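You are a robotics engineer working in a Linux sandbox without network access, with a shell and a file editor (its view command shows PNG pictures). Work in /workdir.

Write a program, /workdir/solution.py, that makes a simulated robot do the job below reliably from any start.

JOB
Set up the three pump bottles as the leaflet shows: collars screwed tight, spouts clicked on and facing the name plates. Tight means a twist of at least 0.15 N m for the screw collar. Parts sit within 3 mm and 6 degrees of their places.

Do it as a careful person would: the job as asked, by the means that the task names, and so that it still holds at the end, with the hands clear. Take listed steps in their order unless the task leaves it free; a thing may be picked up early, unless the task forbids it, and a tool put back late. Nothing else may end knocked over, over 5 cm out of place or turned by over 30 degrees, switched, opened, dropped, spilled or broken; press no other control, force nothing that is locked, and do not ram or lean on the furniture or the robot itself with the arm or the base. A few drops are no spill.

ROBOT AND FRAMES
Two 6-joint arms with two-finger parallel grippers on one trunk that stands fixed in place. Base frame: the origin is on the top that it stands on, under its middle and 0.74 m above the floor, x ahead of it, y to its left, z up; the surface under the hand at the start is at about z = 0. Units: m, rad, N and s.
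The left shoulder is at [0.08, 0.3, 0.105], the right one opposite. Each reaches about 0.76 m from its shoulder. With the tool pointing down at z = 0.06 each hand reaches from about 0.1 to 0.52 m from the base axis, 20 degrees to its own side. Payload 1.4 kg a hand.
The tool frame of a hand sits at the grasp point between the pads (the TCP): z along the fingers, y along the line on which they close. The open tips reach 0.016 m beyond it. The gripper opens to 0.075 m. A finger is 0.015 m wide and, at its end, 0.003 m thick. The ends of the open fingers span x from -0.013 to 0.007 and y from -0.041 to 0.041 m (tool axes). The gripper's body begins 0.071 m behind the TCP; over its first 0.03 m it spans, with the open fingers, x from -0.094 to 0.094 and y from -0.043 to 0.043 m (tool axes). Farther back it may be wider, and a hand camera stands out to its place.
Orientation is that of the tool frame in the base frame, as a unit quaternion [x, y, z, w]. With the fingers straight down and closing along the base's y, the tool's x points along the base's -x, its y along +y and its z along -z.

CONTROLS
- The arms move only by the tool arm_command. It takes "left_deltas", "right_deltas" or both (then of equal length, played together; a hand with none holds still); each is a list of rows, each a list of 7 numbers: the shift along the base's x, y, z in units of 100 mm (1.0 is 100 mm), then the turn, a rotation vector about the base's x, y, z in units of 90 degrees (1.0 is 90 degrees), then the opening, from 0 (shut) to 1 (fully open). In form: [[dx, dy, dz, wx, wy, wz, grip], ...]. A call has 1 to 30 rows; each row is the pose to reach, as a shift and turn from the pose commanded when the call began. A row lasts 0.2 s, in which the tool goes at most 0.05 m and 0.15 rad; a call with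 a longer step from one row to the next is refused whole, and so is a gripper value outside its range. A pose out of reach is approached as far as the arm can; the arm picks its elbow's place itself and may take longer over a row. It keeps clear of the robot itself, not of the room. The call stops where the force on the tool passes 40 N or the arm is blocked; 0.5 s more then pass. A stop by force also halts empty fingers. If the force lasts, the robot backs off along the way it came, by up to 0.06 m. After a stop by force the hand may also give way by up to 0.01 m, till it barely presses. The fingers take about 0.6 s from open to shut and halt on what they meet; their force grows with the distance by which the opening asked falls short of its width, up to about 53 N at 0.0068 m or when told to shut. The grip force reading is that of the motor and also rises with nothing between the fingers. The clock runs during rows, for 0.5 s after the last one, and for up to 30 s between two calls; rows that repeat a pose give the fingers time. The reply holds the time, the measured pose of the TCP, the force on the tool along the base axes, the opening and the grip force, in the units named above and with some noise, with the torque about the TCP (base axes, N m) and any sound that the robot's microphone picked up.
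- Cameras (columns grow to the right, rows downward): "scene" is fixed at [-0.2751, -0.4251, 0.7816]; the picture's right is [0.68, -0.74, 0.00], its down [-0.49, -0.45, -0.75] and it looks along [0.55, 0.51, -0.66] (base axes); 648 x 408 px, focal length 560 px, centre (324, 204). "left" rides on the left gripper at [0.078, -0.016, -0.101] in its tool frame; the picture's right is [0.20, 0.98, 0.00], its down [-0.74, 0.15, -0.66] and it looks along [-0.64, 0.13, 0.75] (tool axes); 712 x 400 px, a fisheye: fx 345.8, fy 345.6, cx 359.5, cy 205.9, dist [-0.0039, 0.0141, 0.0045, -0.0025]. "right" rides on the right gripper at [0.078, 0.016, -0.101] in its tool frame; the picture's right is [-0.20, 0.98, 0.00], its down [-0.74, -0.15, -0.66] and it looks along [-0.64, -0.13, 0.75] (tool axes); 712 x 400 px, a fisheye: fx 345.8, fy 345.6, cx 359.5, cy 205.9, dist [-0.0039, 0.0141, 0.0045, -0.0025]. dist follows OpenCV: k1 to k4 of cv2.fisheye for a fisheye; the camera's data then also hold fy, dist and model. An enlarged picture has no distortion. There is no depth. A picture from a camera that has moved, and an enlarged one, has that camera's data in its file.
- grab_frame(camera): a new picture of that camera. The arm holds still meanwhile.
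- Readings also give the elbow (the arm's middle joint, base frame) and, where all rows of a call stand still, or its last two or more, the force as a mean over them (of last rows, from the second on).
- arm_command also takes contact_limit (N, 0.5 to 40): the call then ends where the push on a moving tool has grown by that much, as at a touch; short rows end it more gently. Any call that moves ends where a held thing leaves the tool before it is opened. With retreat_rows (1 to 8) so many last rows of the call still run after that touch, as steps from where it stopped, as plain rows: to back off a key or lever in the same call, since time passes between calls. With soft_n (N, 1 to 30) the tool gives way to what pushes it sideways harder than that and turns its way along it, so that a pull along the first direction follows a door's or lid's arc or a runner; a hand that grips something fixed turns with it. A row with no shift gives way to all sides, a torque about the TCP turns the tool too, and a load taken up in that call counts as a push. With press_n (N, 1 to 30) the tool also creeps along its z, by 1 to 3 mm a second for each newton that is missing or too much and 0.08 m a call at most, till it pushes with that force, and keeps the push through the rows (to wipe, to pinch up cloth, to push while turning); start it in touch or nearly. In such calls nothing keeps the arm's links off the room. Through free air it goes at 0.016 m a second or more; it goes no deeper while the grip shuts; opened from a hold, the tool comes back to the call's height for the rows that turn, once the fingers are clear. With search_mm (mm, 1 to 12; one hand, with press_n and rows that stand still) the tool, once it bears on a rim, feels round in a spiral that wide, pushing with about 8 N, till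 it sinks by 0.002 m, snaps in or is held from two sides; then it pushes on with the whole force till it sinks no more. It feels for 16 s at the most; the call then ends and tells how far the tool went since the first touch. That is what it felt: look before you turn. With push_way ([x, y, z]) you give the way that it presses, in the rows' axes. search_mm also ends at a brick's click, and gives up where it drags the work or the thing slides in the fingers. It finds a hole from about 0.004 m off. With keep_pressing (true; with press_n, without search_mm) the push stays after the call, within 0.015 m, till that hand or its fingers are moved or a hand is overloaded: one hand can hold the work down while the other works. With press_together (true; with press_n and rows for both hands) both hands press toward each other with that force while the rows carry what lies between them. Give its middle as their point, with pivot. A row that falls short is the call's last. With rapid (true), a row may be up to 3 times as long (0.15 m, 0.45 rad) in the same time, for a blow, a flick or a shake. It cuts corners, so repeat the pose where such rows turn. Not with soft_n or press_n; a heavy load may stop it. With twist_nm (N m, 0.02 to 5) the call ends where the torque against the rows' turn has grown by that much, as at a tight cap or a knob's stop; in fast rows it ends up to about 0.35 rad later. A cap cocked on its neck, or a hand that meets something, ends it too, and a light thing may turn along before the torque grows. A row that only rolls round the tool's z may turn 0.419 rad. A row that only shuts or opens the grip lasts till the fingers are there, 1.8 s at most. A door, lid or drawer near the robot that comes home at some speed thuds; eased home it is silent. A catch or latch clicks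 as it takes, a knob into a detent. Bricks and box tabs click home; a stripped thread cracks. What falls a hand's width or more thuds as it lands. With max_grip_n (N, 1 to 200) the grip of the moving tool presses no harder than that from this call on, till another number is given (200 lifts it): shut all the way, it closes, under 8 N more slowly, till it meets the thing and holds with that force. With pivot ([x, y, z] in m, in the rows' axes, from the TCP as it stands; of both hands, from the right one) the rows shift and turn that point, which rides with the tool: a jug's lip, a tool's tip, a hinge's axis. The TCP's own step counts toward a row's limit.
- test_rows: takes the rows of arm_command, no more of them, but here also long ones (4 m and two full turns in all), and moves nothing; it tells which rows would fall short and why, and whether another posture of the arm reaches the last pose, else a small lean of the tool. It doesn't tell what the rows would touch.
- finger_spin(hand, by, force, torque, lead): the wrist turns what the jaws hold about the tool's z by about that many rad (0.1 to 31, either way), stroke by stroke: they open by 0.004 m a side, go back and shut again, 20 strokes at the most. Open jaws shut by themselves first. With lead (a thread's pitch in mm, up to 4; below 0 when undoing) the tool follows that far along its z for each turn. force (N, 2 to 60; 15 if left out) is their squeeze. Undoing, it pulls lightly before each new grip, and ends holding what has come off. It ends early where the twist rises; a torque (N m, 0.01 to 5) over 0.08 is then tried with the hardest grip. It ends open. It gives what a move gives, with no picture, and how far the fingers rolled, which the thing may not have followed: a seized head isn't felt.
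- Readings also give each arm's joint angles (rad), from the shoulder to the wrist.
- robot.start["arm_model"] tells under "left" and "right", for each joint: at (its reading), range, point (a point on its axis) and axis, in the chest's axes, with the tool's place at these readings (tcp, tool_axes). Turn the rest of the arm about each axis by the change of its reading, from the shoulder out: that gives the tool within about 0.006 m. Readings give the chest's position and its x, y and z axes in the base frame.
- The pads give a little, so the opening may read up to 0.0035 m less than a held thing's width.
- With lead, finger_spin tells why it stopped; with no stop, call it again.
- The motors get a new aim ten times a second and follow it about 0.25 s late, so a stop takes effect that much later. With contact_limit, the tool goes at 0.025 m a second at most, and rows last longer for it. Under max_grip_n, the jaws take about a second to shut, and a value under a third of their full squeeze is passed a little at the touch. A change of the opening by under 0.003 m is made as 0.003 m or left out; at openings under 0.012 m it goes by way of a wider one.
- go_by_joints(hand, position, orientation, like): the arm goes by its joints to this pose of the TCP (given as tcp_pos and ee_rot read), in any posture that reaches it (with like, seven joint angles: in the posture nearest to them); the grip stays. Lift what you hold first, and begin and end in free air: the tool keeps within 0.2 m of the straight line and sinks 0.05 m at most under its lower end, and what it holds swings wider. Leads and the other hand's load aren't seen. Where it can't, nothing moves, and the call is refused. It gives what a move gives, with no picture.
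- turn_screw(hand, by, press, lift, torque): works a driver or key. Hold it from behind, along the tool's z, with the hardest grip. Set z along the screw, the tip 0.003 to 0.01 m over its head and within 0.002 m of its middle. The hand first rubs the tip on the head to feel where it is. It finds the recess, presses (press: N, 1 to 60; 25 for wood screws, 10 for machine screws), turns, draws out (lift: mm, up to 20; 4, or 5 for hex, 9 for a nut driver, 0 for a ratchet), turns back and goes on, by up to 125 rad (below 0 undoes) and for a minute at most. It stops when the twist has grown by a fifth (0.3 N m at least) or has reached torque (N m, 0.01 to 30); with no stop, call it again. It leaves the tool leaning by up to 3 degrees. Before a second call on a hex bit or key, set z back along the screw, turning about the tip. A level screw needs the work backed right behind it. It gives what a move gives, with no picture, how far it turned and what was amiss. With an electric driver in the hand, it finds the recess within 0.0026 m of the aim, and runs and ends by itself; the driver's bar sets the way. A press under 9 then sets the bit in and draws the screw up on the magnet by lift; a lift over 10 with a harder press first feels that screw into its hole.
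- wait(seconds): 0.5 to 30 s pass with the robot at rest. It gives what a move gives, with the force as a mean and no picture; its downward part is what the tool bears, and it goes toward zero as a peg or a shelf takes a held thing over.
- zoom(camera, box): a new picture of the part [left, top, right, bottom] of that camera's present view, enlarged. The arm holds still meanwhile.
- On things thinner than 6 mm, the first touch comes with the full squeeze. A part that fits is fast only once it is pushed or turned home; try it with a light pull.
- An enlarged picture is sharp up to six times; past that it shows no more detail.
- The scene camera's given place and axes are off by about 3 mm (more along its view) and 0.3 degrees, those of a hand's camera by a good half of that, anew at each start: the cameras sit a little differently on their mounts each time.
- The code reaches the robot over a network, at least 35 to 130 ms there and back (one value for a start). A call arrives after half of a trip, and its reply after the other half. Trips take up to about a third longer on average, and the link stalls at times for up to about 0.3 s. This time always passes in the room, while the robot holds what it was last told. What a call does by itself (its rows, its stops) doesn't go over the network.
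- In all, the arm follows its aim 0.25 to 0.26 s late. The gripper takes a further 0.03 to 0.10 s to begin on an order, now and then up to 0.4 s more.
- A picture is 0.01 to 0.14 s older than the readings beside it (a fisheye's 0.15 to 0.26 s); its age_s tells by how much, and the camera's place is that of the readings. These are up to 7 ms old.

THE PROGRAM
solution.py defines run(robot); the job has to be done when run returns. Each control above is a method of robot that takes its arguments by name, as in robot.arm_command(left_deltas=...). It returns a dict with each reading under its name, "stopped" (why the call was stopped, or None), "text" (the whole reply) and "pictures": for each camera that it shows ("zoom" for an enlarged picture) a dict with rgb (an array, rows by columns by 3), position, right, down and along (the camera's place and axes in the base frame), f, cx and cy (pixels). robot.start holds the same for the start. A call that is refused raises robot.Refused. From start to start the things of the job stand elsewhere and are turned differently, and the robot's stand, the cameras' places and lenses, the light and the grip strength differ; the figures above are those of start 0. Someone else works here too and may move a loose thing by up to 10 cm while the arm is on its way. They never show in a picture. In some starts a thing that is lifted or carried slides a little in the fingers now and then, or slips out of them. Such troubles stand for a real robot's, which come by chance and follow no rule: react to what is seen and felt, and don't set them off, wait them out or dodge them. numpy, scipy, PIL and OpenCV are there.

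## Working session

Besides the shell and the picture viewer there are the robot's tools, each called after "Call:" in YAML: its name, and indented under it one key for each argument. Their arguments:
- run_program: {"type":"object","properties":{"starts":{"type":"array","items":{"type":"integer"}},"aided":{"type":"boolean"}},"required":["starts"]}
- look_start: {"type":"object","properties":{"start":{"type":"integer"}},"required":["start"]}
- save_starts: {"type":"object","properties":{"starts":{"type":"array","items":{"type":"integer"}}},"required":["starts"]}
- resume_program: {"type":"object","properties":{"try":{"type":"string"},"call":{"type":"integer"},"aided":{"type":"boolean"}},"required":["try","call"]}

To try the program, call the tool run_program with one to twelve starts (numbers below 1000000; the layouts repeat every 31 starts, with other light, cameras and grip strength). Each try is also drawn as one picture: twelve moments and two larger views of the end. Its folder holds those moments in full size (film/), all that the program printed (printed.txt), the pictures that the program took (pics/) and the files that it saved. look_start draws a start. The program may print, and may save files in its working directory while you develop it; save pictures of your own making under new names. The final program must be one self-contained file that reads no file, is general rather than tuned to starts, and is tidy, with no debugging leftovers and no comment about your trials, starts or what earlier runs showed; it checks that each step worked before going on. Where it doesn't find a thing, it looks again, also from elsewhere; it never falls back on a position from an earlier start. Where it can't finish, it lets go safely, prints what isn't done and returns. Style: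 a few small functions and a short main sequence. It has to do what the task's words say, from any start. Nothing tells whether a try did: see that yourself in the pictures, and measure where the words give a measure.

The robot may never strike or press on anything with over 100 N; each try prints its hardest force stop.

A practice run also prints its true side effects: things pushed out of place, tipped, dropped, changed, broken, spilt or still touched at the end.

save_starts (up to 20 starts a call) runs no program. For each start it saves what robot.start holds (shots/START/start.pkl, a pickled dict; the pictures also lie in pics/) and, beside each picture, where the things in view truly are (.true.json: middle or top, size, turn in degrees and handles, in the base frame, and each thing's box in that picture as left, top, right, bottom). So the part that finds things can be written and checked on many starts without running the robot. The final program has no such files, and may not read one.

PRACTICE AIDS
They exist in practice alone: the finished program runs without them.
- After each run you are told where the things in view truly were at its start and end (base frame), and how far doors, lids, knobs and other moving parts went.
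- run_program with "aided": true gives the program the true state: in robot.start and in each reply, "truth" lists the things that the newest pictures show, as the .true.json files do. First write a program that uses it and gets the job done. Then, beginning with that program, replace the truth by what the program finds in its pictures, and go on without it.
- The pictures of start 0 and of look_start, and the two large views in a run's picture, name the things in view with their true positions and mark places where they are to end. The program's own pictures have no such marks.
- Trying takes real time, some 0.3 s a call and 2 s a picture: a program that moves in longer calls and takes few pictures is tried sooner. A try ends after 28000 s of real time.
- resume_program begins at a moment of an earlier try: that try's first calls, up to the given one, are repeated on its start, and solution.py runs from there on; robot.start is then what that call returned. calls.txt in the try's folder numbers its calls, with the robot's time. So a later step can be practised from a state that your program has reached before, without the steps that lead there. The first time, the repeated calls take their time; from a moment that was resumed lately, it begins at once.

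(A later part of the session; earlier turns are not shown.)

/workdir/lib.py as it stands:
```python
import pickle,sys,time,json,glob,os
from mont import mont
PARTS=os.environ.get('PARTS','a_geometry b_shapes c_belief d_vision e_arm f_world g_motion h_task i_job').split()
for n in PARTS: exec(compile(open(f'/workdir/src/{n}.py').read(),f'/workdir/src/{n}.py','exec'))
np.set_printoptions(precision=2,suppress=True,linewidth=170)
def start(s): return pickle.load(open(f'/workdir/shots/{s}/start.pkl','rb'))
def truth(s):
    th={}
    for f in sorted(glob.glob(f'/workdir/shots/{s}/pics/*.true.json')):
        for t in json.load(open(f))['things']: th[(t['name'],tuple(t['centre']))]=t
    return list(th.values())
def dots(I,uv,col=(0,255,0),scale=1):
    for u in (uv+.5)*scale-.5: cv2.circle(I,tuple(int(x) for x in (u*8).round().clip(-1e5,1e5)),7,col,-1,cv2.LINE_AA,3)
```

```bash
cd /workdir && cat src/f_world.py src/g_motion.py
```

```text
# ---------------------------------------------------------------- what is where

TINTS = {'blue': (-.25, .27), 'cream': (.08, -.16), 'red': (.65, -.15)}
ON_TABLE, LOOSE, SURPRISE = doubt(8, .05, .05, 5), doubt(3, 1, .3, 4), doubt(4, 4, .8, .8)
PUSHED, SLID = doubt(8, .1, .1, 8), doubt(3, 12, 6, 4)


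class Trouble(Exception):
    """A step did not work, maybe since a thing is missing."""

    def __init__(self, text, missing=None):
        super().__init__(text)
        self.missing = missing


class World:
    def __init__(self, robot):
        self.robot, self.belief, self.rng = robot, Belief(), np.random.default_rng(0)
        self.arms = [Arm(self.belief, robot.start, name) for name in ('left', 'right')]
        self.scene = Frame(self.belief, None, camera_pose(robot.start['pictures']['scene']), doubt(3, 5, .3, .3))
        self.lenses = {name: Picture(data) for name, data in robot.start['pictures'].items()}
        self.tray, self.rack, self.leaflet = self.things = [
            Thing(self.belief, name, shape) for name, shape in (('tray', TRAY), ('rack', RACK), ('leaflet', LEAFLET))]
        self.bottles, self.pumps, self.collars, self.spouts, self.plates = kinds = [
            [Thing(self.belief, name, shape) for _ in POCKETS] for name, shape in
            (('bottle', BOTTLE), ('pump', PUMP), ('collar', COLLAR), ('spout', SPOUT), ('name plate', PLATE))]
        self.things += sum(kinds, [])
        self.body, self.home = POLE + [(at(*arm.points[0, :2]) @ place, size) for arm in self.arms for place, size in FOOT], None
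        for pump, hole, plate, slot in zip(self.pumps, RACK_HOLES, self.plates, RACK_SLOTS):
            pump.put(self.rack, hole, doubt(.7, .3, .5, 0))
            plate.put(self.rack, slot, doubt(.6, .3, 1.5, 1))

    def known(self):
        return [thing for thing in self.things if thing.known()]

    def lost(self):
        return [thing for thing in self.things if thing.rest is None]

    def lose(self, thing):
        """Forget where the thing is.  It will be sought together with all that it bears."""
        load = [(other.seen_from(thing)(), other.shape) for other in self.known() if other.base() is thing]
        if len(load) > 1:
            thing.sought = Shape([turned(T, shape.edges) for T, shape in load],
                                 [(T @ place, size) for T, shape in load for place, size in shape.solids],
                                 thing.shape.middle / MM, heading(thing.pose()) / DEG + np.arange(-40, 41, 4))
        thing.rest, thing.parent, thing.tints = None, None, []

    def solids(self, *without):
        solids = self.body + [solid for thing in self.known() if thing not in without for solid in thing.solids()]
        return solids + [(self.home @ place, size) for place, size in NEIGHBOURS if self.home is not None]

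    def region(self):
        """Low and high corner of the table's part where the things of the job may be."""
        return np.array([[.05, -.55], [.55, .45]]) if self.home is None else TABLE + self.home[:2, 3]

    def shoot(self, arm=None, point=None, radius=.05):
        """A picture from an arm's camera or the scene's, enlarged around a point if one is given."""
        name, camera = (arm.name, arm.camera) if arm else ('scene', self.scene)
        lens = self.lenses[name]
        if point is None:
            data = self.robot.grab_frame(camera=name)['pictures'][name]
        else:
            spot = apply(inv(camera.pose()), point[None])
            half = np.clip(radius * lens.f / norm(spot), 60 if arm else 34, 195) * np.array([1 if arm else 1.588, 1])
            centre = lens.project(spot)[0].clip(half, lens.size - half)
            data = self.robot.zoom(camera=name, box=np.r_[centre - half, centre + half].tolist())['pictures']['zoom']
        picture = Picture(data)
        aim = inv((arm.read_pose if arm else np.eye(4)) @ camera.rest) @ camera_pose(data)
        picture.arm, picture.pose = arm, lambda X=None: camera.pose(X) @ aim
        self.block_view(picture)
        table = apply(inv(picture.pose()), lattice(self.region(), .015))
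        table = table[picture.sees(table)]
        if point is None and len(table) > 300:
            lens.white = np.median(picture.tints(table), 0)
        picture.white = lens.white
        return picture

    def block_view(self, picture, thing=None):
        balls = np.vstack([arm.balls(arm.q, arm.width) for arm in self.arms if thing not in arm.fingers])
        picture.block(inv(picture.pose()), self.solids(thing), balls)

    def measure(self, picture, thing, slack=None):
        """Fit the thing and take that in if it agrees.  True, False, or None where too little of it shows.

        With slack, it may lie that much farther off if it agrees clearly better there."""
        if not picture.inside(apply(thing.seen_from(picture)(), thing.shape.edges[::7, :3])).any():
            return None
        T, J = self.belief.linear(thing.seen_from(picture))
        self.block_view(picture, thing)
        visible, S = partial(picture.visible, thing.shape), J @ self.belief.P @ J.T
        fit = picture.fit(visible, T, S)
        if slack is not None and fit and fit.agreement < .72:
            wide = picture.fit(visible, T, S + J[:, thing.block] * slack ** 2 @ J[:, thing.block].T)
            self.note(picture, thing, T, J, None, fit); self.note(picture, thing, T, J, slack, wide)
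            if wide and wide.agreement > max(.65, fit.agreement + .25) and wide.shown > .7 * fit.shown:
                thing.loosen(slack)
                fit = wide
        self.note(picture, thing, T, J, None, fit)
        if fit is None or fit.agreement < .5:
            return False if fit and fit.shown > .4 else None
        self.belief.fuse(J, fit.H, fit.b)
        if fit.shown > .4 and np.any(picture.white) and thing.shape in (BOTTLE, PLATE):
            thing.tints.append(np.median(picture.tints(apply(thing.seen_from(picture)(), thing.shape.balls[:, :3])), 0))
        return True

    def align(self, picture):
        """Find a hand camera's pose from all things at once, which is safer than from any one."""
        arm, edges = picture.arm, []
        for thing in self.known():
            if thing is not arm.held:
                self.block_view(picture, thing)
                seen, _ = picture.visible(thing.shape, thing.seen_from(picture)(), 100)
                edges.append(turned(thing.seen_from(self.tray)(), seen))
        edges = np.vstack(edges)
        T, J = self.belief.linear(self.tray.seen_from(picture))
        S, slack = J @ self.belief.P @ J.T, J[:, arm.wobble] * SURPRISE
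        fit = picture.fit(lambda T: (edges[picture.inside(apply(T, edges[:, :3]))], 1), T, S + slack @ slack.T)
        self.note(picture, self.tray, T, J, None, fit)
        if fit and fit.agreement > .55:
            if fit.twist @ np.linalg.solve(np.eye(6) + fit.H @ S, fit.H @ fit.twist) > 30:
                self.belief.fade(arm.wobble, 1, SURPRISE)
            self.belief.fuse(J, fit.H, fit.b)

    def note(self, *a):
        pass

    def look(self, arm=None, point=None, radius=.07, slacks={}):
        """Refine everything from a new picture, which keeps for each thing whether it was there."""
        picture = self.shoot(arm, point, radius)
        if arm and point is None and self.tray.known():
            self.align(picture)
        things = (arm.fingers if arm else []) + [thing for thing in self.known() if thing is not self.leaflet]
        slacks = {arm and arm.held: SLID, **dict.fromkeys([self.tray, self.rack] * (point is None), PUSHED), **slacks}
        picture.found = {thing: self.measure(picture, thing, slacks.get(thing)) for thing in things}
        return picture

    def candidates(self, picture, shape, region):
        """Free places where the picture shows the shape, as (merit, pose), best first."""
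        self.block_view(picture)
        view, ranked = inv(picture.pose()), []
        for T in picture.scan(shape, view, region):
            J = self.belief.linear(lambda X: inv(picture.pose(X)) @ T)[1] * (self.home is None)
            fit = picture.fit(partial(picture.visible, shape), view @ T, J @ self.belief.P @ J.T + np.diag(LOOSE ** 2))
            if fit and fit.shown > .4 and (shape is LEAFLET or gaps(placed(T, shape.balls), self.solids()).min() > -.008):
                ranked.append((fit.agreement * min(1, fit.shown + .3), T @ moved(fit.twist * [1, 1, 0, 0, 0, 1])))
        return sorted(ranked, key=lambda candidate: -candidate[0])

    def identify(self, arm, point):
        """Take an enlarged picture of the place and see which of the lost parts is there."""
        picture, best = self.shoot(arm, point, .06), (.7, None, None)
        for thing in {thing.shape: thing for thing in self.lost() if isinstance(thing.shape, Part)}.values():
            for agreement, T in self.candidates(picture, thing.shape, point[:2] + [[-.02], [.02]])[:1]:
                best = (agreement, T, thing) if agreement > best[0] else best
        if best[2]:
            best[2].put(None, best[1], ON_TABLE)
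            self.measure(picture, best[2])

    def discover(self, picture):
        """Search the picture for all that is lost, the big things first."""
        for thing, needed in (self.tray, .76), (self.rack, .8), (self.leaflet, .62):
            if not thing.known() and (thing is self.tray or self.tray.known()):
                region = self.home[:2, 3] + [[.12, -.15], [.26, .15]] if thing is self.leaflet else self.region()
                for merit, T in self.candidates(picture, thing.sought, region)[:1]:
                    if merit > (needed if thing.sought is thing.shape else .6):
                        thing.put(None, T, ON_TABLE)
                        self.measure(picture, thing)
                        self.home = T if self.home is None else self.home
        for shape in BOTTLE, COLLAR, SPOUT:
            def wanted():
                return all(isinstance(thing.shape, Part) for thing in self.lost()) and shape in [thing.shape for thing in self.lost()]
            for merit, T in self.candidates(picture, shape, self.region()) if wanted() else []:
                if merit > .45 and wanted() and gaps(placed(T, shape.balls), self.solids()).min() > -.008:
                    self.identify(picture.arm, apply(T, shape.middle[None])[0])

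    def covered(self, picture, points):
        """Where a small part would have shown whole in the picture."""
        self.block_view(picture)
        view = inv(picture.pose())
        near = norm(apply(view, points), axis=1) < 2 * picture.pose()[2, 3]
        return near & np.all([picture.sees(apply(view, points + .012 * side)) for side in FACES[:16:4]], 0)

    @staticmethod
    def by_colour(things):
        """The three things in the order of the pockets."""
        return min(itertools.permutations(things), key=lambda order: sum(
            norm(np.median(thing.tints, 0) - TINTS[colour]) ** 2 for colour, thing in zip(POCKETS, order) if thing.tints))


# ---------------------------------------------------------------- moving without touching

PARKED = np.array([-1, -.3, 1.7, 1.2, np.pi / 2, 0])
BACK = .045


class Mover(World):
    snapped = False

    def take_in(self, reply):
        self.reply = reply
        self.snapped |= 'snap' in reply['text']
        for arm in self.arms:
            arm.read(reply)

    def jump(self, arm):
        """Go to the parking place by the joints, which also makes the commanded pose known."""
        T = arm.fk(PARKED)
        orientation = Rotation.from_matrix(T[:3, :3]).as_quat().tolist()
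        self.take_in(self.robot.go_by_joints(hand=arm.name, position=T[:3, 3].tolist(), orientation=orientation))
        arm.command, arm.adrift = PARKED, False

    def unfold(self):
        """Both hands rise out of their start, open and park."""
        rows = np.c_[np.linspace(.125, 1, 8)[:, None] ** [1, 1, 1, 1, 2, 1] * [0, 0, 1.3, 0, -.4, 0], np.ones(8)].tolist()
        self.take_in(self.robot.arm_command(left_deltas=rows, right_deltas=rows))
        for arm in self.arms:
            self.jump(arm)

    def send(self, arm, commands, **options):
        """Play joint commands, one to a row."""
        for part in np.array_split(commands, (len(commands) + 29) // 30):
            start, T = arm.fk(arm.command), arm.fk(part)
            turns = twist(T @ inv(start))[:, 3:] / (90 * DEG)
            rows = np.c_[(T - start)[:, :3, 3] * 10, turns, np.full(len(part), arm.opening / OPEN)].tolist()
            self.take_in(self.robot.arm_command(**{arm.name + '_deltas': rows}, **options))
            arm.command = part[-1]
            if self.reply['stopped'] or 'out of reach' in self.reply['text']:
                arm.command, arm.adrift = arm.q, True
            if self.reply['stopped']:
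                raise Trouble(self.reply['stopped'])
            if "the robot's body" in self.reply['text']:
                arm.berth += BERTH
                raise Trouble('too near to the robot itself')

    def drive(self, arm, path, speed=.85, push=0, **options):
        """Make the readings follow a closely spaced path.

        Pictures are older than their readings, so the last rows let the arm come to rest."""
        strides, commands = arm.strides(path), path + arm.lags(path) + arm.give(path, push)
        count = int(strides.sum() / speed) + 3
        pace = np.cumsum(np.minimum(np.arange(count) + 1, count - np.arange(count)).clip(0, 3))
        commands = np.vstack([arm.command, resampled(commands, strides, pace / pace[-1]).clip(*arm.range.T)])
        for _ in range(4):
            long = np.flatnonzero(arm.strides(commands) > .98)
            commands = np.insert(commands, long + 1, (commands[long] + commands[long + 1]) / 2, 0)
        self.send(arm, np.vstack([commands[1:]] + [commands[-1]] * 3), **options)

    def glide(self, arm, *poses, speed=.4, **options):
        """Bring the tool truly along straight lines through the poses, the first of which is near."""
        tools = line(poses)
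        path = arm.joints_for(tools)
        if arm.margin(path).min() < 0:
            raise Trouble('out of reach')
        path = arm.joints_for(tools, arm.lags(np.vstack([np.linspace(arm.q, path[0], 8), path]))[8:])
        self.drive(arm, np.vstack([np.linspace(arm.q, path[0], 8), path]), speed, **options)

    def lift(self, arm, height=BACK):
        """Raise the tool straight up, by that much or as far as the arm can."""
        tools = raised(arm.pose(), np.linspace(0, height, 21))
        reachable = np.cumprod(arm.margin(arm.joints_for(tools)) > .5 * DEG).sum()
        if reachable > 1:
            self.glide(arm, tools[0], tools[reachable - 1], speed=.3)

    def nudge(self, arm, step, rows=3):
        """Turn some joints a little, and leave the others stuck where they are."""
        way, rest, friction = np.sign(step), arm.q + arm.give(arm.q), arm.friction(arm.q)
        lag = arm.command - rest
        lag = np.where(step, way * (way * lag).clip(friction, 1.5 * friction), lag * [1, 1, .4, .4, .4, .4])
        goal = (rest + step + lag).clip(*arm.range.T)
        self.send(arm, arm.command + np.linspace(0, 1 + 2 / rows, rows + 3)[1:, None].clip(0, 1) * (goal - arm.command))

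    def settle(self, arm, goal, tip, tolerance, hover=0):
        """Bring a frame that rides with the tool to an upright goal, or that high over it on the shoulder's arc.

        Each joint that moves stops a little at random, so as few as will do are nudged.  True if none was."""
        for nudges in range(6):
            tools = arm.true_links(arm.q + 1e-5 * np.eye(7, 6, -1), arm.command - arm.q)[-1]
            errors = twist(inv(goal) @ tools @ tip)
            arc = (errors[2] - errors[0]) / (errors[2, 2] - errors[0, 2]) * [1, 1, 0, 1, 1, 1]
            errors = (errors - errors[:, 2:3] * arc - [0, 0, hover, 0, 0, 0]) / tolerance
            J = (errors[1:] - errors[0]).T / 1e-5 * np.array(list(itertools.product([0, 1], repeat=6)))[:, None]
            steps = -np.linalg.pinv(J) @ errors[0] * J.any(1)
            left = ((errors[0] + (J @ steps[..., None])[..., 0]) ** 2).sum(1) + ((J * SCATTER) ** 2).sum((1, 2))
            left += 2 * J.any((1, 2)) + (steps ** 2).sum(1) / (2 * DEG) ** 2
            best = np.where(arm.margin(arm.q + steps) > 0, left, np.inf).argmin()
            if best == 0:
                break
            self.nudge(arm, steps[best])
        return nudges == 0

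    def sink(self, arm, depth):
        """Lower the tool with the shoulder alone, which keeps it on a known arc."""
        self.nudge(arm, -depth / arm.jacobian(arm.q)[2, 1] * np.eye(6)[1], 6)

    def relax(self, arm):
        """Stop pressing on anything."""
        command = arm.q + arm.lags(arm.q[None])[0] + arm.give(arm.q)
        if norm(command - arm.command) > .5 * DEG:
            self.send(arm, np.linspace(arm.command, command, 5)[1:])

    def press(self, arm, push):
        """Push down with that force."""
        goal = arm.q + arm.give(arm.q, push)
        self.send(arm, arm.command + np.linspace(0, 1.5, 7)[1:, None].clip(0, 1) * (goal - arm.command))

    def grip(self, arm, opening, force=60):
        self.relax(arm)
        arm.opening = opening
        self.send(arm, arm.command[None], max_grip_n=force)

    def obstacles(self, arm, *without):
        limbs = self.arms[arm is self.arms[0]].balls(PARKED, OPEN)[:40]
        return self.solids(arm.held, *without) + [(pose(ball[:3]), ball[[3, 3, 3, 3]]) for ball in limbs]

    def crowding(self, arm, q, width, solids, room, load=(), berth=BERTH):
        """For each posture, how far things intrude on the room wanted around the arm, and the least gap.

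        The robot keeps a berth from its own body."""
        balls = arm.balls(q, width, load)
        own, moving, hand = balls[..., None, :7:2, :], balls[..., 5:, :], balls[..., 17:, :]
        gap = np.minimum(gaps(moving, solids), moving[..., 2] - moving[..., 3])
        to_own = (norm(hand[..., None, :3] - own[..., :3], axis=-1) - own[..., 3]).min(-1) - hand[..., 3]
        gap[..., 12:] = np.minimum(gap[..., 12:], np.minimum(to_own, gaps(hand, self.body)) - berth)
        size = moving[..., 3].clip(0, .02)
        return (np.maximum(1 - gap / (room + size), 0) ** 2).sum(-1), (gap - .2 * size).min(-1)

    def park(self, arm):
        if arm.adrift:
            self.drive(arm, self.route(arm, PARKED + [.1, .1, 0, 0, 0, 0]))
            self.jump(arm)
        elif norm(arm.q - PARKED) > .2:
            self.drive(arm, self.route(arm, PARKED))

    def travel(self, arm, goal):
        """Go to a posture, with the other arm parked."""
        self.park(self.arms[arm is self.arms[0]])
        if arm.adrift:
            self.park(arm)
        self.drive(arm, self.route(arm, goal))

    def route(self, arm, goal):
        """The best of many paths to a posture."""
        load = [placed(arm.held.seen_from(arm)(), arm.held.shape.balls)] if arm.held else []
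        solids, best = self.obstacles(arm), (np.inf, 0, None)
        lifts = np.array(list(itertools.product([0, .12, .3, .55], repeat=2)))[..., None] * [0, -1, 0, 0, 0, 0]
        for spread in 0, .15, .3, .3, .5, .5:
            vias = (np.array([arm.q, goal]) + lifts + self.rng.normal(0, spread, lifts.shape)).clip(*(arm.range + [.03, -.03]).T)
            routes = [np.array([arm.q, *pair, goal]) for pair in vias]
            lengths = np.array([norm(np.diff(route, axis=0) * [1.5, 1.5, 1.5, 1, 1, .7], axis=1) for route in routes])
            paths = np.array([resampled(*both, np.linspace(0, 1, 91)) for both in zip(routes, lengths)])
            crowd, gap = self.crowding(arm, paths[:, 2::3], max(arm.width, arm.opening), solids, .018, load)
            costs = lengths.sum(1) * (1 + 2 * crowd.mean(1)) + 1000 * np.maximum(.003 - gap.min(1), 0)
            best = min(best, *zip(costs, gap.min(1), paths), key=lambda route: route[0])
            if best[1] > .003:
                break
        if best[1] < min(gap[:, 0].max(), 0) - .004:
            raise Trouble('no clear way')
        return best[2]

    def view(self, arms, points):
        """Send one of the arms to where its camera sees the points best, and return that arm."""
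        options = []
        for arm in arms:
            low = .22 if self.home is not None and self.lost()[:1] in ([self.tray], [self.rack]) else .16
            reach, swing, height, roll, tilt = self.rng.uniform([.1, -2, low, -1.5, -.3], [.5, 2, .3, 1.5, .7], (3000, 5)).T
            q = arm.ik(at(*arm.points[0, :2], yaw=swing) @ at(reach, 0, height) @ pointing(roll, tilt))
            q, lens = q[arm.margin(q) > .1], self.lenses[arm.name]
            views = inv(arm.true_links(q, 0)[-1] @ arm.camera.rest)
            spots = apply(views, thinned(points, 200))
            worth = np.minimum(1, .35 / norm(spots, axis=-1)) ** 2 * (abs(lens.project(spots) - [356, 160]) < [290, 130]).all(-1)
            ranked = np.argsort(-worth.sum(1))[:120]
            ranked = ranked[self.crowding(arm, q[ranked], OPEN, self.obstacles(arm), .02)[1] > .04]
            for k in ranked[:30]:
                lens.block(views[k], self.solids(), arm.balls(q[k], OPEN))
                options.append(((worth[k] * lens.sees(spots[k])).sum(), arm, q[k]))
        _, arm, q = max(options, key=lambda option: option[0])
        self.travel(arm, q)
        return arm

    def ease(self, arm, thing, tools, rise, least=0):
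        """The cost of gripping or releasing the thing at each tool pose; infinite where the arm can't."""
        q = arm.joints_for(raised(tools[..., None, :, :], np.array([0, .2, .5, 1]) * max(rise, BACK)))
        margin, costs = arm.margin(q).min(-1), np.full(tools.shape[:-2], np.inf)
        good = margin > 3 * DEG
        if good.any():
            crowd, gap = self.crowding(arm, q[good], thing.shape.gape, self.obstacles(arm, thing), .006, (), arm.berth)
            tilt, reach = np.arccos(-tools[good, 2, 2].clip(-1, 1)), norm(tools[good, :2, 3] - arm.points[0, :2], axis=-1)
            costs[good] = np.where(gap.min(-1) > least, .3 * crowd.sum(-1) + 2 * tilt ** 2 + 4 * reach ** 2
                                   + 2 * np.maximum(1 - margin[good] / .25, 0) ** 2, np.inf)
        return costs
```

```bash
cd /workdir && cat src/h_task.py src/i_job.py; cat x10.py; cat tail.py; cat build.sh; cat /tmp/a.txt; ps aux | grep python | head
```

```text
# ---------------------------------------------------------------- handling parts

class Seat(collections.namedtuple('Seat', 'parent rest clear gates')):
    """Where a part belongs on its parent, and the height over that at which it is well clear.

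    Each gate is the height of a rim that it has to pass, how deep it then sinks, and its play there."""

    def pose(self, height=0):
        return raised(self.parent.pose() @ self.rest if self.parent else self.rest, height)


TRIES = (0, 0), (0, 0), (1, 0), (-1, 0), (0, 1), (0, -1), (2, 0), (-2, 0), (1, 1), (-1, -1), (1, -1), (-1, 1)
PITCH, SCREWED, THREAD = .003 / (2 * np.pi), .0928, 4 * np.pi


class Worker(Mover):
    def survey(self):
        """Find everything, and let each arm learn its errors from views of the tray."""
        self.discover(self.shoot())
        self.unfold()
        self.search(self.things[:3])
        for arm, thing in itertools.product(self.arms, (self.tray, self.rack)):
            self.look(self.view([arm], thing.halo()))
        self.search(self.things)

    def search(self, wanted):
        """Look from ever new places until none of these things is lost."""
        unseen = []
        for _ in range(14):
            if all(thing.known() for thing in wanted):
                return
            if len(unseen) < 8:
                unseen = lattice(self.region(), .015, .01)
                unseen = unseen[gaps(np.c_[unseen, unseen[:, 2]], self.solids()) > .005]
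                picture = self.look()
            else:
                picture = self.look(self.view(self.arms, unseen))
            self.discover(picture)
            unseen = unseen[~self.covered(picture, unseen)]
        raise Trouble(f'found no {self.lost()[0].name}')

    def turn_costs(self, arm, seat):
        """The cost of putting the held thing on the seat, for each way that it may be turned there."""
        thing = arm.held
        return self.ease(arm, thing, seat.pose() @ thing.shape.turns @ inv(thing.seen_from(arm)()), seat.clear, -.003)

    def plan(self, thing, seat, start=None):
        """The least cost of taking the thing to the seat, from its place or another, with the arm and the grasp."""
        shape = thing.shape
        if start is None and thing.parent in self.arms:
            return self.turn_costs(thing.parent, seat).min(), thing.parent, None
        ends = ((thing if start is None else start).pose() @ shape.lean, shape.rise), (seat.pose(), seat.clear)
        here, there = (np.array([self.ease(arm, thing, T @ shape.grasps, rise) for arm in self.arms]) for T, rise in ends)
        total = here + (there.min(-1, keepdims=True) if shape.symmetric else there)
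        total += .5 * np.array([norm(arm.q - PARKED) < .2 for arm in self.arms])[:, None, None]
        k, *grasp = np.unravel_index(total.argmin(), total.shape)
        return total.min(), self.arms[k], shape.grasps[tuple(grasp)]

    def spare_seats(self, thing):
        """Some free places where the thing could stand: a plate in the rack, the rest on the table."""
        if thing.shape is PLATE:
            seats = [Seat(self.rack, slot, .025, [(.01, .006, .001)]) for slot in RACK_SLOTS]
            return [seat for seat in seats if all(norm(plate.middle() - seat.pose()[:3, 3]) > .04 for plate in self.plates if plate is not thing)]
        spots = lattice(self.home[:2, 3] + [[-.2, -.25], [.12, .25]], .02, .02)
        spots = self.rng.permutation(spots[gaps(np.c_[spots, np.full(len(spots), .06)], self.solids(thing)) > 0])
        return [Seat(None, at(x, y, 0, self.rng.uniform(0, 2 * np.pi)), .02, []) for x, y, _ in spots[:100]]

    def stopover(self, thing, seat):
        """A place where the thing can be taken up anew, in a way that suits the seat."""
        def cost(spare):
            there = self.plan(thing, spare)[0]
            return there if np.isinf(there) else there + self.plan(thing, seat, spare)[0]
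        return min(self.spare_seats(thing), key=cost)

    def spot(self, arm, thing, slack=PUSHED):
        """Measure the thing with the arm's camera, or the scene's.  False if its place shows without it."""
        verdicts = []
        for point in None, thing.middle():
            verdicts.append(self.look(arm, point, slacks={thing: slack}).found[thing])
            if verdicts[-1]:
                return True
        return False not in verdicts

    def inspect(self, arm, thing, slack=PUSHED):
        if not self.spot(arm, thing, slack):
            raise Trouble(f'the {thing.name} is not where it was', thing)

    def approach(self, arm, thing, grasp):
        """Bring the open fingers around the thing."""
        arm.opening = thing.shape.gape
        self.travel(arm, arm.joints_for(raised(thing.pose() @ grasp, BACK)))
        self.inspect(arm, thing)
        self.look(arm, thing.middle())
        self.glide(arm, arm.pose(), raised(thing.pose() @ grasp, .7 * BACK), thing.pose() @ grasp, speed=.25)

    def clasp(self, arm, thing, grasp, force):
        """Centre the fingers on the thing and shut them."""
        shape = thing.shape
        for _ in range(3):
            self.inspect(arm, thing)
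            if self.settle(arm, thing.pose() @ shape.centre, inv(grasp) @ shape.centre, doubt(.8, .7, 1, 5 if shape.round else 1.5)):
                break
        self.grip(arm, 0, force)
        if abs(arm.width - shape.width + .001) > .004:
            raise Trouble(f'no hold on the {thing.name}')

    def pick(self, arm, thing, grasp):
        """Lift the thing.  It then rides with the hand, which has centred and squared it."""
        shape = thing.shape
        self.approach(arm, thing, shape.lean @ grasp)
        self.clasp(arm, thing, shape.lean @ grasp, shape.force)
        arm.held, thing.rest = thing, thing.rest @ shape.lean
        thing.attach(arm, doubt(1, .5, 1, 2))
        square = shape.centre @ at(yaw=np.arctan2(-grasp[0, 1], grasp[1, 1]))
        self.belief.pin(lambda X: inv(square) @ grasp @ thing.seen_from(arm)(X) @ square,
                        np.array([1, .3 * MM, 1, .4 * DEG, 1, .5 * DEG if shape is BOTTLE else 1]))
        self.lift(arm, shape.rise)

    def check_hold(self, arm, jolt=1):
        """Measure how the held thing sits in the fingers, where its foot may have shifted by some mm."""
        thing = arm.held
        thing.loosen(jolt * doubt(.3, .3, min(2, .06 / thing.shape.centre[2, 3]), .5))
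        if not self.look(arm, thing.middle()).found[thing]:
            raise Trouble(f'the {thing.name} has slipped')

    def aim(self, arm, seat, height):
        """The tool pose that holds the thing at that height over its seat."""
        return seat.pose(height) @ inv(arm.held.seen_from(arm)())

    def height(self, arm, seat):
        return (inv(seat.pose()) @ arm.held.pose())[2, 3]

    def carry(self, arm, seat):
        """Take the held thing over its seat, turned as suits the arm best.  Returns the seat so turned."""
        thing = arm.held
        self.check_hold(arm)
        costs = self.turn_costs(arm, seat)
        if np.isinf(costs.min()):
            raise Trouble('out of reach')
        seat = seat._replace(rest=seat.rest @ thing.shape.turns[costs.argmin()])
        self.travel(arm, arm.joints_for(self.aim(arm, seat, seat.clear)))
        found = self.look(arm).found
        if seat.parent and not found[seat.parent.base()]:
            self.inspect(None, seat.parent.base())
        self.check_hold(arm)
        return seat

    def line_up(self, arm, seat, rim, tolerance, offset):
        """Hold the thing just over the rim.  The offset is along the tool's tilt and across it."""
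        self.glide(arm, arm.pose(), self.aim(arm, seat, rim + .006), speed=.2)
        shift = pose(apply(at(yaw=heading(arm.pose())), np.array([[*offset, 0]]))[0])
        self.look(None, seat.pose(rim)[:3, 3], .06)
        for _ in range(3):
            self.check_hold(arm, .15)
            if self.settle(arm, shift @ seat.pose(rim), arm.held.seen_from(arm)(), tolerance, .004):
                break

    def enter(self, arm, seat, rim, depth, play):
        """Let the held thing sink that deep past the rim, trying all around if it is blocked."""
        tolerance = doubt(play / MM / 3, 1.5, 1, 5 if arm.held.shape.round else 1)
        for offset in np.array(TRIES) * play:
            self.line_up(arm, seat, rim, tolerance, offset)
            for _ in range(2):
                if self.height(arm, seat) > rim - .7 * depth:
                    self.sink(arm, self.height(arm, seat) - rim + depth)
            self.check_hold(arm)
            if self.height(arm, seat) < rim - depth / 2:
                return
        raise Trouble(f'the {arm.held.name} does not go in')

    def lower(self, arm, seat):
        """Let the held thing down on its seat."""
        for push in 0, 0, 2, 5, 8:
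            height = self.height(arm, seat)
            if height < .002:
                return
            self.glide(arm, arm.pose(), self.aim(arm, seat, max(height - .04, 0)), speed=.2, push=push)
            self.check_hold(arm)
        if self.height(arm, seat) > .007:
            raise Trouble(f'the {arm.held.name} does not go down')

    def click(self, arm):
        for push in range(10, 40, 5):
            if not self.snapped:
                self.press(arm, push)
        if not self.snapped:
            raise Trouble('the spout does not click on')

    def release(self, arm, seat):
        thing, arm.held = arm.held, None
        self.grip(arm, thing.shape.gape - .003)
        thing.put(seat.parent, seat.rest, doubt(1, .7, .5, 2))
        self.lift(arm)
        self.inspect(arm, thing, SLID)
        if (inv(seat.pose()) @ thing.pose())[2, 3] > .0025:
            raise Trouble(f'the {thing.name} does not sit right')

    def move(self, thing, seat):
        """Take the thing to the seat."""
        if thing.parent not in self.arms:
            cost, arm, grasp = self.plan(thing, seat)
            if np.isinf(cost):
                raise Trouble(f'the {thing.name} is out of reach')
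            self.pick(arm, thing, grasp)
        arm, self.snapped = thing.parent, False
        seat = self.carry(arm, seat)
        for gate in seat.gates:
            self.enter(arm, seat, *gate)
        if thing.shape is SPOUT and seat.parent:
            self.click(arm)
        else:
            self.lower(arm, seat)
        self.release(arm, seat)

    def longest_stroke(self, collar):
        """The arm that can turn the collar farthest in one go, its first grasp and the angle."""
        circles = COLLAR.centre @ pointing(np.arange(270, -270, -10) * DEG, TILTS[4:9, None]) @ at(z=-.007)
        strokes = [(arm, run[2:-1]) for arm in self.arms for circle in circles
                   for run in np.split(circle, np.flatnonzero(np.isinf(self.ease(arm, collar, collar.pose() @ circle, 0))))]
        arm, grasps = max(strokes, key=lambda stroke: len(stroke[1]))
        if len(grasps) < 5:
            raise Trouble('the collar is out of reach')
        return arm, grasps[0], min(len(grasps) - 1, 17) * 10 * DEG

    def wind(self, arm, collar, span):
        """Turn the gripped collar clockwise by up to that angle.  Returns the angle, and whether it got tight.

        The last of the thread goes in small steps, after each of which the twist is read.  The joints' friction
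        shows in it, so it has to pass the twist wanted by far, or by less for several steps."""
        axis, start = collar.pose(), arm.pose()
        free, angle, excess = (collar.rest[2, 3] - SCREWED) / PITCH - 20 * DEG, 0, 0
        for _ in range(16):
            goal = min(span, max(angle + 5 * DEG, free))
            angles = np.linspace(angle, goal, 2 + int((goal - angle) / .2))
            tools = axis @ at(z=-PITCH * angles, yaw=-angles) @ inv(axis) @ start
            try:
                self.glide(arm, *tools, speed=.9, push=4, twist_nm=.2 if len(angles) > 2 else 1)
            except Trouble as stop:
                if 'torque grew' not in str(stop):
                    raise
                free = 0
            angle = -heading(arm.pose() @ inv(start))
            excess = max(0, excess + self.reply[arm.name + '_ft_torque'][2] - .25)
            if excess > .12 or goal == span:
                break
        return angle, excess > .12

    def stroke(self, arm, collar, grasp, span):
        """Grip the collar, turn it, let go and swing back.  True once it is tight."""
        self.clasp(arm, collar, grasp, 60)
        angle, tight = self.wind(arm, collar, span)
        self.grip(arm, COLLAR.gape)
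        collar.rest = raised(collar.rest, -PITCH * angle)
        collar.loosen(doubt(0, .4))
        collar.parent.loosen(doubt(.5, 0, 0, 1.5))
        self.tray.loosen(doubt(.5, 0, 0, .3))
        self.glide(arm, arm.pose(), *collar.pose() @ at(yaw=np.linspace(-angle, 0, 2 + int(abs(angle) / .2))) @ grasp, speed=.9)
        return tight

    def screw(self, collar, bottle):
        """Turn the collar until it is tight and seen to be down."""
        if collar.parent is not bottle:
            collar.put(bottle, at(z=SCREWED + PITCH * THREAD), doubt(.2, .5, .3))
        arm, grasp, span = self.longest_stroke(collar)
        self.approach(arm, collar, grasp)
        for _ in range(int(THREAD / span) + 4):
            if self.stroke(arm, collar, grasp, span):
                self.inspect(arm, collar)
                if collar.seen_from(bottle)()[2, 3] < SCREWED + .0015:
                    return self.lift(arm)
        raise Trouble('the collar does not get tight')
# ---------------------------------------------------------------- the job

class Job(Worker):
    def __init__(self, robot):
        super().__init__(robot)
        self.seated = {}

    def seat(self, shape, colour):
        y = POCKETS[colour] * MM
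        if shape is BOTTLE:
            return Seat(self.tray, at(.014, y, .008), .041, [(.0257, .008, .002)])
        if shape is PLATE:
            return Seat(self.tray, at(-.037, y, .022), .027, [(.0117, .006, .001)])
        if shape is PUMP:
            return Seat(self.seated[BOTTLE, colour], at(z=.016), .103, [(.088, .007, .004)])
        pump = self.seated[PUMP, colour]
        if shape is COLLAR:
            return Seat(pump, at(z=.083), .056, [(.026, .008, .003), (.007, .006, .001)])
        return Seat(pump, at(z=.114, yaw=heading(self.tray.seen_from(pump)()) + np.pi), .025, [(.01, .008, .001)])

    def open_pairs(self, things):
        """Each of the things that isn't seated, with the colour of each free seat that it may take."""
        shape = things[0].shape
        pairs = zip(self.by_colour(things), POCKETS) if shape in (BOTTLE, PLATE) else itertools.product(things, POCKETS)
        return [(thing, colour) for thing, colour in pairs
                if thing not in self.seated.values() and (shape, colour) not in self.seated]

    def install(self, things):
        """Seat the one of the things that is easiest to seat, and return the colour of its seat."""
        self.search(self.things)
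        shape = things[0].shape

        def cost(pair):
            return self.plan(pair[0], self.seat(shape, pair[1]))[0]
        pairs = self.open_pairs(things)
        thing, colour = min([pair for pair in pairs if pair[0].parent not in (None, self.rack)] or pairs, key=cost)
        if np.isinf(cost((thing, colour))):
            self.move(thing, self.stopover(thing, self.seat(shape, colour)))
        self.move(thing, self.seat(shape, colour))
        self.seated[shape, colour] = thing
        return colour

    def recover(self, trouble):
        """Get the hands into free air, and find out about what went missing."""
        for arm in self.arms:
            thing = arm.held
            if thing and arm.width < thing.shape.width - .005:
                self.lose(thing)
                arm.held = None
            if arm.held:
                self.relax(arm)
                self.lift(arm, thing.shape.rise)
            elif norm(arm.q - PARKED) > .2:
                self.grip(arm, min(max(arm.opening, arm.width + .012), OPEN))
                self.lift(arm)
        if trouble.missing and trouble.missing.known():
            self.verify(trouble.missing)

    def verify(self, thing):
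        """Look for a missing thing from a good place.  What isn't there, it or what bears it, is lost."""
        arm = self.view([arm for arm in self.arms if arm.held] or self.arms, thing.halo())
        for suspect in thing.base(), thing:
            if not self.spot(arm, suspect):
                return self.lose(suspect)

    def insist(self, step, *arguments):
        last = None
        for arm in self.arms:
            arm.berth = BERTH
        for _ in range(6):
            try:
                if last:
                    self.recover(last)
                return step(*arguments)
            except Trouble as trouble:
                print('Trouble:', trouble)
                last = trouble
        raise last

    def tighten(self, colour):
        self.search(self.things)
        self.screw(self.seated[COLLAR, colour], self.seated[BOTTLE, colour])

    def assemble(self, things):
        for _ in POCKETS:
            colour = self.insist(self.install, things)
            if things is self.collars:
                self.insist(self.tighten, colour)


def run(robot):
    w = Dev(Spy(robot))
    try:
        w.survey(); w.save('survey')
        for things in w.bottles, w.pumps, w.collars, w.spouts, w.plates:
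            w.assemble(things)
        for arm in w.arms: w.park(arm)
    except Exception:
        traceback.print_exc(file=sys.stdout)
    w.finish()
_run = run
def run(robot):
    watchdog()
    try: _run(robot)
    finally: faulthandler.cancel_dump_traceback_later()
#!/bin/bash
# build.sh experiment.py : dev build
cd /workdir; cat src/[a-z]_*.py dev.py "$@" tail.py > solution.py; python3 -m py_compile solution.py && wc -l solution.py
0 bL10:1.3 bR20:2.0 bR20:2.5 pL30:2.3 pL30:2.5 pL30:2.8 cL20:2.0 (l120) cL20:3.0 (l120) ? (r120) sL30:2.8 sL-30:3.4 [R0:0.9] sR20:2.2 nL42:3.7 nL42:4.1 [L0:2.8] nL42:3.9 44s
1 bR10:1.7 bR20:2.1 bR20:2.4 pL30:2.6 pL30:3.0 pL42:4.3 cR20:1.9 (r120) cL20:1.9 (l120) [L10:2.7] cR20:2.0 (r120) sR20:2.0 sR30:2.4 sR30:3.1 nL42:4.0 nL42:4.2 nL42:4.6 53s
2 bR10:1.4 bR20:1.9 bR10:2.0 pL30:2.6 pL30:3.0 pL42:4.4 cR20:2.0 (r130) cL20:2.1 (l120) cL20:3.3 (r120) sR20:2.5 sL-30:3.1 sL42:4.7 nL42:4.0 nL42:4.1 nL42:4.7 14s
3 bR0:1.1 bR10:1.7 bR10:1.7 pR30:3.1 pL36:3.6 pL42:4.6 cR20:1.9 (r130) cR20:2.1 (r120) cR20:3.0 (r120) sR20:1.4 sR20:1.6 [L0:1.3] sR20:1.9 nR42:4.4 nR42:4.5 nR42:5.4 47s
4 bR10:1.4 bR10:1.6 bR20:2.0 pL30:2.6 pL30:3.1 pL42:4.3 cR20:1.9 (r120) cL20:2.0 (l120) cR30:3.5 (r120) sR20:1.9 sR20:3.4 [R10:1.5] sR30:2.5 nL42:3.9 nL42:4.0 nL42:4.5 37s
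5 bR10:1.7 bR10:2.2 bR20:2.3 pL36:3.4 pL42:4.4 pR60:6.8 cR20:1.9 (r130) cR20:2.1 (r120) cR20:2.6 (r120) sR20:1.7 sR20:2.0 sL36:4.8 nR42:4.2 nL42:4.4 nR42:4.5 14s
6 bL10:1.6 bR20:2.2 bL20:2.6 pL30:2.3 pL30:2.5 pL30:2.9 cL20:2.0 (l120) cL-15:2.7 (l120) cL20:3.3 (r110) sL20:1.9 sR30:3.0 [R0:1.2] sL20:2.2 nL42:3.6 nL42:4.2 [L10:2.8] nL42:3.8 48s
7 bR10:1.3 bR20:1.9 bR20:2.5 pL30:2.5 pL30:2.9 pL42:4.3 cR20:2.0 (r130) cL20:2.1 (l120) cL20:3.3 (r120) sR20:2.2 sL30:4.2 [L0:0.9] sR20:2.4 nL42:4.0 nL42:4.0 nL42:4.5 48s
8 bR20:2.1 bL10:2.2 bL20:2.4 pL30:2.5 pL30:2.7 pL30:3.1 cL20:1.8 (l130) cL20:2.0 (l120) cL20:2.3 (l110) sL20:2.0 sR30:2.9 [R0:1.0] sL20:2.3 nL42:4.3 nL42:4.6 nR60:9.4 46s
agent    25758  0.0  0.0   7696  3312 ?        S    22:22   0:00 timeout 550 python3 t_fake.py 0 1 2 3 4 5 6 7 8 9
agent    25832  0.0  0.0   4320  2648 ?        S    22:28   0:00 grep python
```

```bash
cd /workdir && cat dev.py && cat show.sh brief.sh x12.py && ./build.sh x10.py && cat /tmp/a.txt | tail -2
```

```text
# ---- dev harness
import pickle, time, traceback, os, faulthandler, sys
T_BEGIN = time.time()
def watchdog(seconds=150):
    sys.stdout.flush(); faulthandler.dump_traceback_later(seconds, exit=True, file=sys.__stderr__)
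    if time.time() - T_BEGIN > 5400: raise SystemExit('dev time limit')
np.set_printoptions(precision=2, suppress=True, linewidth=200)
U6 = np.array([MM] * 3 + [DEG] * 3)
class Spy:
    first, log, twists = True, [], []
    def __init__(s, robot): s.r, s.start, s.Refused, s.n, s.truth, s.t = robot, robot.start, robot.Refused, 0, [], 0
    def __getattr__(s, name):
        def call(**k):
            watchdog(1500 if s.first else 300); s.first = False; s.n += 1; r = getattr(s.r, name)(**k); watchdog(); s.t = r.get('time', s.t)
            if r.get('pictures') and 'truth' in r: s.truth = r['truth']
            if 'twist_nm' in k: h = 'left' if 'left_deltas' in k else 'right'; s.twisted = r[h + '_ft_torque'][2], r[h + '_gripper_force']; s.twists.append(s.twisted[0])
            s.log.append((s.n, name, k, {a: b for a, b in r.items() if a not in ('pictures', 'text')}))
            extra = [l for l in r['text'].split('\n') if not l.startswith(('time', 'stops so far', 'left_', 'right_', 'chest', 'left joints allow', 'right joints allow'))]
            if extra and name not in ('zoom', 'grab_frame'): print(f'   [{s.n} {name}]', ' | '.join(extra)[:400])
            return r
        return call
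class Dev(Job):
    notes = []
    def say(s, *a):
        print(f'{s.robot.n:4d} {s.robot.t:6.1f}', *[(x / U6).round(1) if isinstance(x, np.ndarray) and x.shape == (6,) else x for x in a])
    def note(s, picture, thing, T, J, slack, fit):
        if fit: s.notes.append((thing, fit, slack is not None))
    def look(s, arm=None, point=None, radius=.07, slacks={}):
        s.notes.clear(); T0 = arm.pose() if arm else None
        held = arm and arm.held; H0 = held and held.seen_from(arm)() @ held.shape.centre
        p = super().look(arm, point, radius, slacks)
        if held:
            d = twist(inv(H0) @ held.seen_from(arm)() @ held.shape.centre)
            if norm(d[:3]) > .003 or norm(d[3:]) > 4 * DEG: s.say('  SLID', held.name, d, s.truly(held))
        print(f'{s.robot.n:4d}   look', arm.name[0] if arm else 's', 'w' if point is None else 'z', (twist(inv(T0) @ arm.pose()) / U6).round(1) if arm else '',
              ' '.join(f"{'~' * wide}{t.name[:2]}{f.agreement*100:.0f}{'' if p.found.get(t) else '?' if p.found.get(t) is None else '!'}" for t, f, wide in s.notes))
        s.overlay(p); return p
    def overlay(s, p):
        I = p.data['rgb'][..., ::-1].copy()
        for th in (p.arm.fingers if p.arm else []) + s.known():
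            T = inv(p.pose()) @ th.pose()
            if not p.inside(apply(T, th.shape.edges[::7, :3])).any(): continue
            s.block_view(p, th); E, _ = p.visible(th.shape, T, 150)
            for u in (p.outline(E, T)[0] if len(E) else []): cv2.circle(I, tuple(int(x) for x in (u * 8).round()), 6, (0, 255, 0), -1, cv2.LINE_AA, 3)
        cv2.imwrite(f'o{s.robot.n:04d}.jpg', I)
    def identify(s, arm, point):
        n = len(s.lost()); before = s.lost(); super().identify(arm, point)
        s.say('identify', (point / MM).round(), [t.name for t in before if t.rest is not None])
    def pick(s, arm, thing, g):
        s.say('PICK', thing.name, (thing.pose()[:3, 3] / MM).round(), arm.name, 'tilt', round(np.arccos(-g[2, 2].clip(-1, 1)) / DEG), 'cpu', round(time.process_time()))
        super().pick(arm, thing, g)
    def clasp(s, arm, thing, grasp, force):
        try: super().clasp(arm, thing, grasp, force)
        finally: s.say('  clasp', twist(inv(thing.pose() @ grasp) @ arm.pose()), f'w {arm.width / MM:.1f}')
    def line_up(s, arm, seat, rim, tolerance, offset):
        super().line_up(arm, seat, rim, tolerance, offset); s.say('  lined', offset / MM, twist(inv(seat.pose(rim)) @ arm.held.pose()), s.truly(arm.held))
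    def enter(s, arm, seat, rim, depth, play):
        try: super().enter(arm, seat, rim, depth, play)
        finally: s.say('  entered', twist(inv(seat.pose(rim)) @ arm.held.pose()), s.truly(arm.held))
    def lower(s, arm, seat):
        try: super().lower(arm, seat)
        finally: s.say('  lowered', twist(inv(seat.pose()) @ arm.held.pose()), s.felt(arm))
    def press(s, arm, push):
        super().press(arm, push); s.say('  press', push, s.felt(arm))
    def release(s, arm, seat):
        thing = arm.held
        try: super().release(arm, seat)
        finally:
            if thing.known(): s.say('  SITS', thing.name, twist(inv(seat.pose()) @ thing.pose()), s.truly(thing))
    def stroke(s, arm, collar, grasp, span):
        s.robot.twists = []; t = super().stroke(arm, collar, grasp, span)
        s.say('  stroke', arm.name[0], round(span / DEG), t, 'Tz', np.array(s.robot.twists), f'left {(collar.rest[2, 3] - SCREWED) / PITCH / DEG:.0f} gap {(collar.seen_from(collar.parent)()[2, 3] - SCREWED) / MM:.1f} grip {s.robot.twisted[1]:.0f}', s.truly(collar)); return t
    def truly(s, th):
        c = th.middle()
        ts = [t for t in s.robot.truth if th.name.split()[-1] in t['name']]
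        if not ts: return ''
        t = min(ts, key=lambda t: norm(np.array(t['centre']) - c))
        return f"| TRUE {(np.array(t['centre']) / MM).round()} foot {t['foot_top_z'][0] * 1e3:.0f} yaw {t['yaw']:.0f} tilt {t['tilt']} est {(c / MM).round()[:2]}"
    def insist(s, step, *a):
        s.say('STEP', step.__name__); r = super().insist(step, *a); s.save(str(s.robot.n)); return r
    def recover(s, trouble):
        s.say('  RECOVER', [f'{f.name}:{f.lineno}' for f in traceback.extract_tb(trouble.__traceback__)][1:]); s.odd(); super().recover(trouble)
    def odd(s):
        for t in s.robot.truth:
            ths = [th for th in s.known() if th.name.split()[-1].replace('tray', 'caddy') == t['name'].split()[-1] and th is not s.leaflet and th is not s.rack]
            if not ths: continue
            c = np.array(t['centre']); d = min(norm(th.middle()[:2] - c[:2]) for th in ths)
            if d > (.025 if 'spout' in t['name'] else .008) or t['tilt'] > 12: print('       ODD', t['name'], (c / MM).round(), f"foot {t['foot_top_z'][0] * 1e3:.0f} yaw {t['yaw']:.0f} tilt {t['tilt']} off {d * 1e3:.0f}")
    def compare(s, names=''):
        for t in s.robot.truth:
            c = np.array(t['centre'])
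            th = min(s.known(), key=lambda th: norm(th.pose()[:2, 3] - c[:2]) + .05 * (th.name.split()[-1] not in t['name']))
            if th.name.split()[-1] in t['name'] and names in t['name'] and (c[2] > .03 or names not in ('spout', 'collar')): print('      true', t['name'], (c / MM).round(), t['foot_top_z'], 'yaw', t['yaw'], 'tilt', t['tilt'], '| est', twist(th.pose()) / U6)
    def save(s, name):
        r, s.robot = s.robot, None; frames = [None] + s.things + s.arms
        st = dict(home=s.home, seated={(next(i for i, t in enumerate(s.things) if t.shape is k[0]), k[1]): s.things.index(v) for k, v in s.seated.items()}, start=r.start, x=s.belief.x, P=s.belief.P, white={k: l.white for k, l in s.lenses.items()},
                  things=[(next(i for i, f in enumerate(frames) if f is t.parent), t.rest, t.tints) for t in s.things],
                  arms=[(a.q, a.command, a.adrift, a.opening, a.width, a.read_pose, next(i for i, f in enumerate(frames) if f is a.held), [f.rest for f in a.fingers]) for a in s.arms])
        s.robot = r; pickle.dump(st, open(f'ck_{name}.pkl', 'wb')); s.say('CHECKPOINT', name)
    @classmethod
    def load(cls, robot, path, n=0):
        st = pickle.load(open(path, 'rb')); spy = Spy(robot); spy.start = st['start']; spy.n = n; s = cls(spy); frames = [None] + s.things + s.arms
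        s.belief.x, s.belief.P = st['x'], st['P']
        for k, w in st['white'].items(): s.lenses[k].white = w
        for t, (i, rest, tints) in zip(s.things, st['things']): t.parent, t.rest, t.tints = frames[i], rest, tints
        for a, (a.q, a.command, a.adrift, a.opening, a.width, a.read_pose, i, fr) in zip(s.arms, st['arms']):
            a.held = frames[i]
            for f, r in zip(a.fingers, fr): f.rest = r
        s.home = st.get('home', s.tray.pose())
        s.seated = {(s.things[i].shape, c): s.things[v] for (i, c), v in st['seated'].items()}; return s
    def felt(s, arm):
        r = s.reply; w = np.r_[r.get(arm.name + '_mean force', r[arm.name + '_ft_force']), r[arm.name + '_ft_torque']]
        return f"lag {((arm.command - arm.q) / DEG).round(1)} F {w[:3].round()} w {arm.width / MM:.1f}"
    def finish(s):
        s.robot.grab_frame(camera='scene'); pickle.dump(s.robot.log, open('log.pkl', 'wb'))
        for t in s.robot.truth:
            if any(k in t['name'] for k in ('bottle', 'pump', 'collar', 'plate')): print('FINAL', t['name'], (np.array(t['centre']) / MM).round(), f"foot {t['foot_top_z'][0] * 1e3:.0f} yaw {t['yaw']:.0f} tilt {t['tilt']}")
        s.say('END', 'cpu', round(time.process_time()), 'real', round(time.time() - T_BEGIN))
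#!/bin/bash
# show.sh run [from] [count]
grep -v '   look\|identify\|CHECKPOINT\|^$' /workdir/runs/$1/printed.txt | sed 's/  */ /g; s/; the commanded pose is now the measured one//' | cut -c1-190 | awk -v a=${2:-0} '$1+0>=a{p=1} p' | head -${3:-150}
#!/bin/bash
./show.sh $1 ${2:-0} 900 | grep -v 'ODD pump spout\|stops so far\|clasp\|STEP\|lowered\|press\|stopped in\|FINAL\|heard: snap' | sed 's/ est \[.*//; s/ cpu [0-9]*$//; s/\. / /g; s/\.\]/]/g; s/^ *\([0-9]*\) [0-9.]* /\1 /; s/TRUE //; s/\[ /[/g' | cut -c1-150
def run(robot):
    w = Dev.load(robot, '/workdir/runs/022_start7/ck_239.pkl', 239)
    try:
        w.insist(w.screw, w.seated[COLLAR, 'blue'], w.seated[BOTTLE, 'blue'])
        for _ in range(2):
            colour = w.insist(w.install, w.collars); w.insist(w.screw, w.seated[COLLAR, colour], w.seated[BOTTLE, colour])
        for things in w.spouts, w.plates:
            w.assemble(things)
        for arm in w.arms: w.travel(arm, PARKED)
    except Exception:
        traceback.print_exc(file=sys.stdout)
    print('\n' * 40)
1575 solution.py
7 bR10:1.3 bR20:1.9 bR20:2.5 pL30:2.5 pL30:2.9 pL42:4.3 cR20:2.0 (r130) cL20:2.1 (l120) cL20:3.3 (r120) sR20:2.2 sL30:4.2 [L0:0.9] sR20:2.4 nL42:4.0 nL42:4.0 nL42:4.5 48s
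8 bR20:2.1 bL10:2.2 bL20:2.4 pL30:2.5 pL30:2.7 pL30:3.1 cL20:1.8 (l130) cL20:2.0 (l120) cL20:2.3 (l110) sL20:2.0 sR30:2.9 [R0:1.0] sL20:2.3 nL42:4.3 nL42:4.6 nR60:9.4 46s
```

```bash
pkill -f t_fake.py; sleep 1; tail -1 /tmp/a.txt
```

```text
8 bR20:2.1 bL10:2.2 bL20:2.4 pL30:2.5 pL30:2.7 pL30:3.1 cL20:1.8 (l130) cL20:2.0 (l120) cL20:2.3 (l110) sL20:2.0 sR30:2.9 [R0:1.0] sL20:2.3 nL42:4.3 nL42:4.6 nR60:9.4 46s
```

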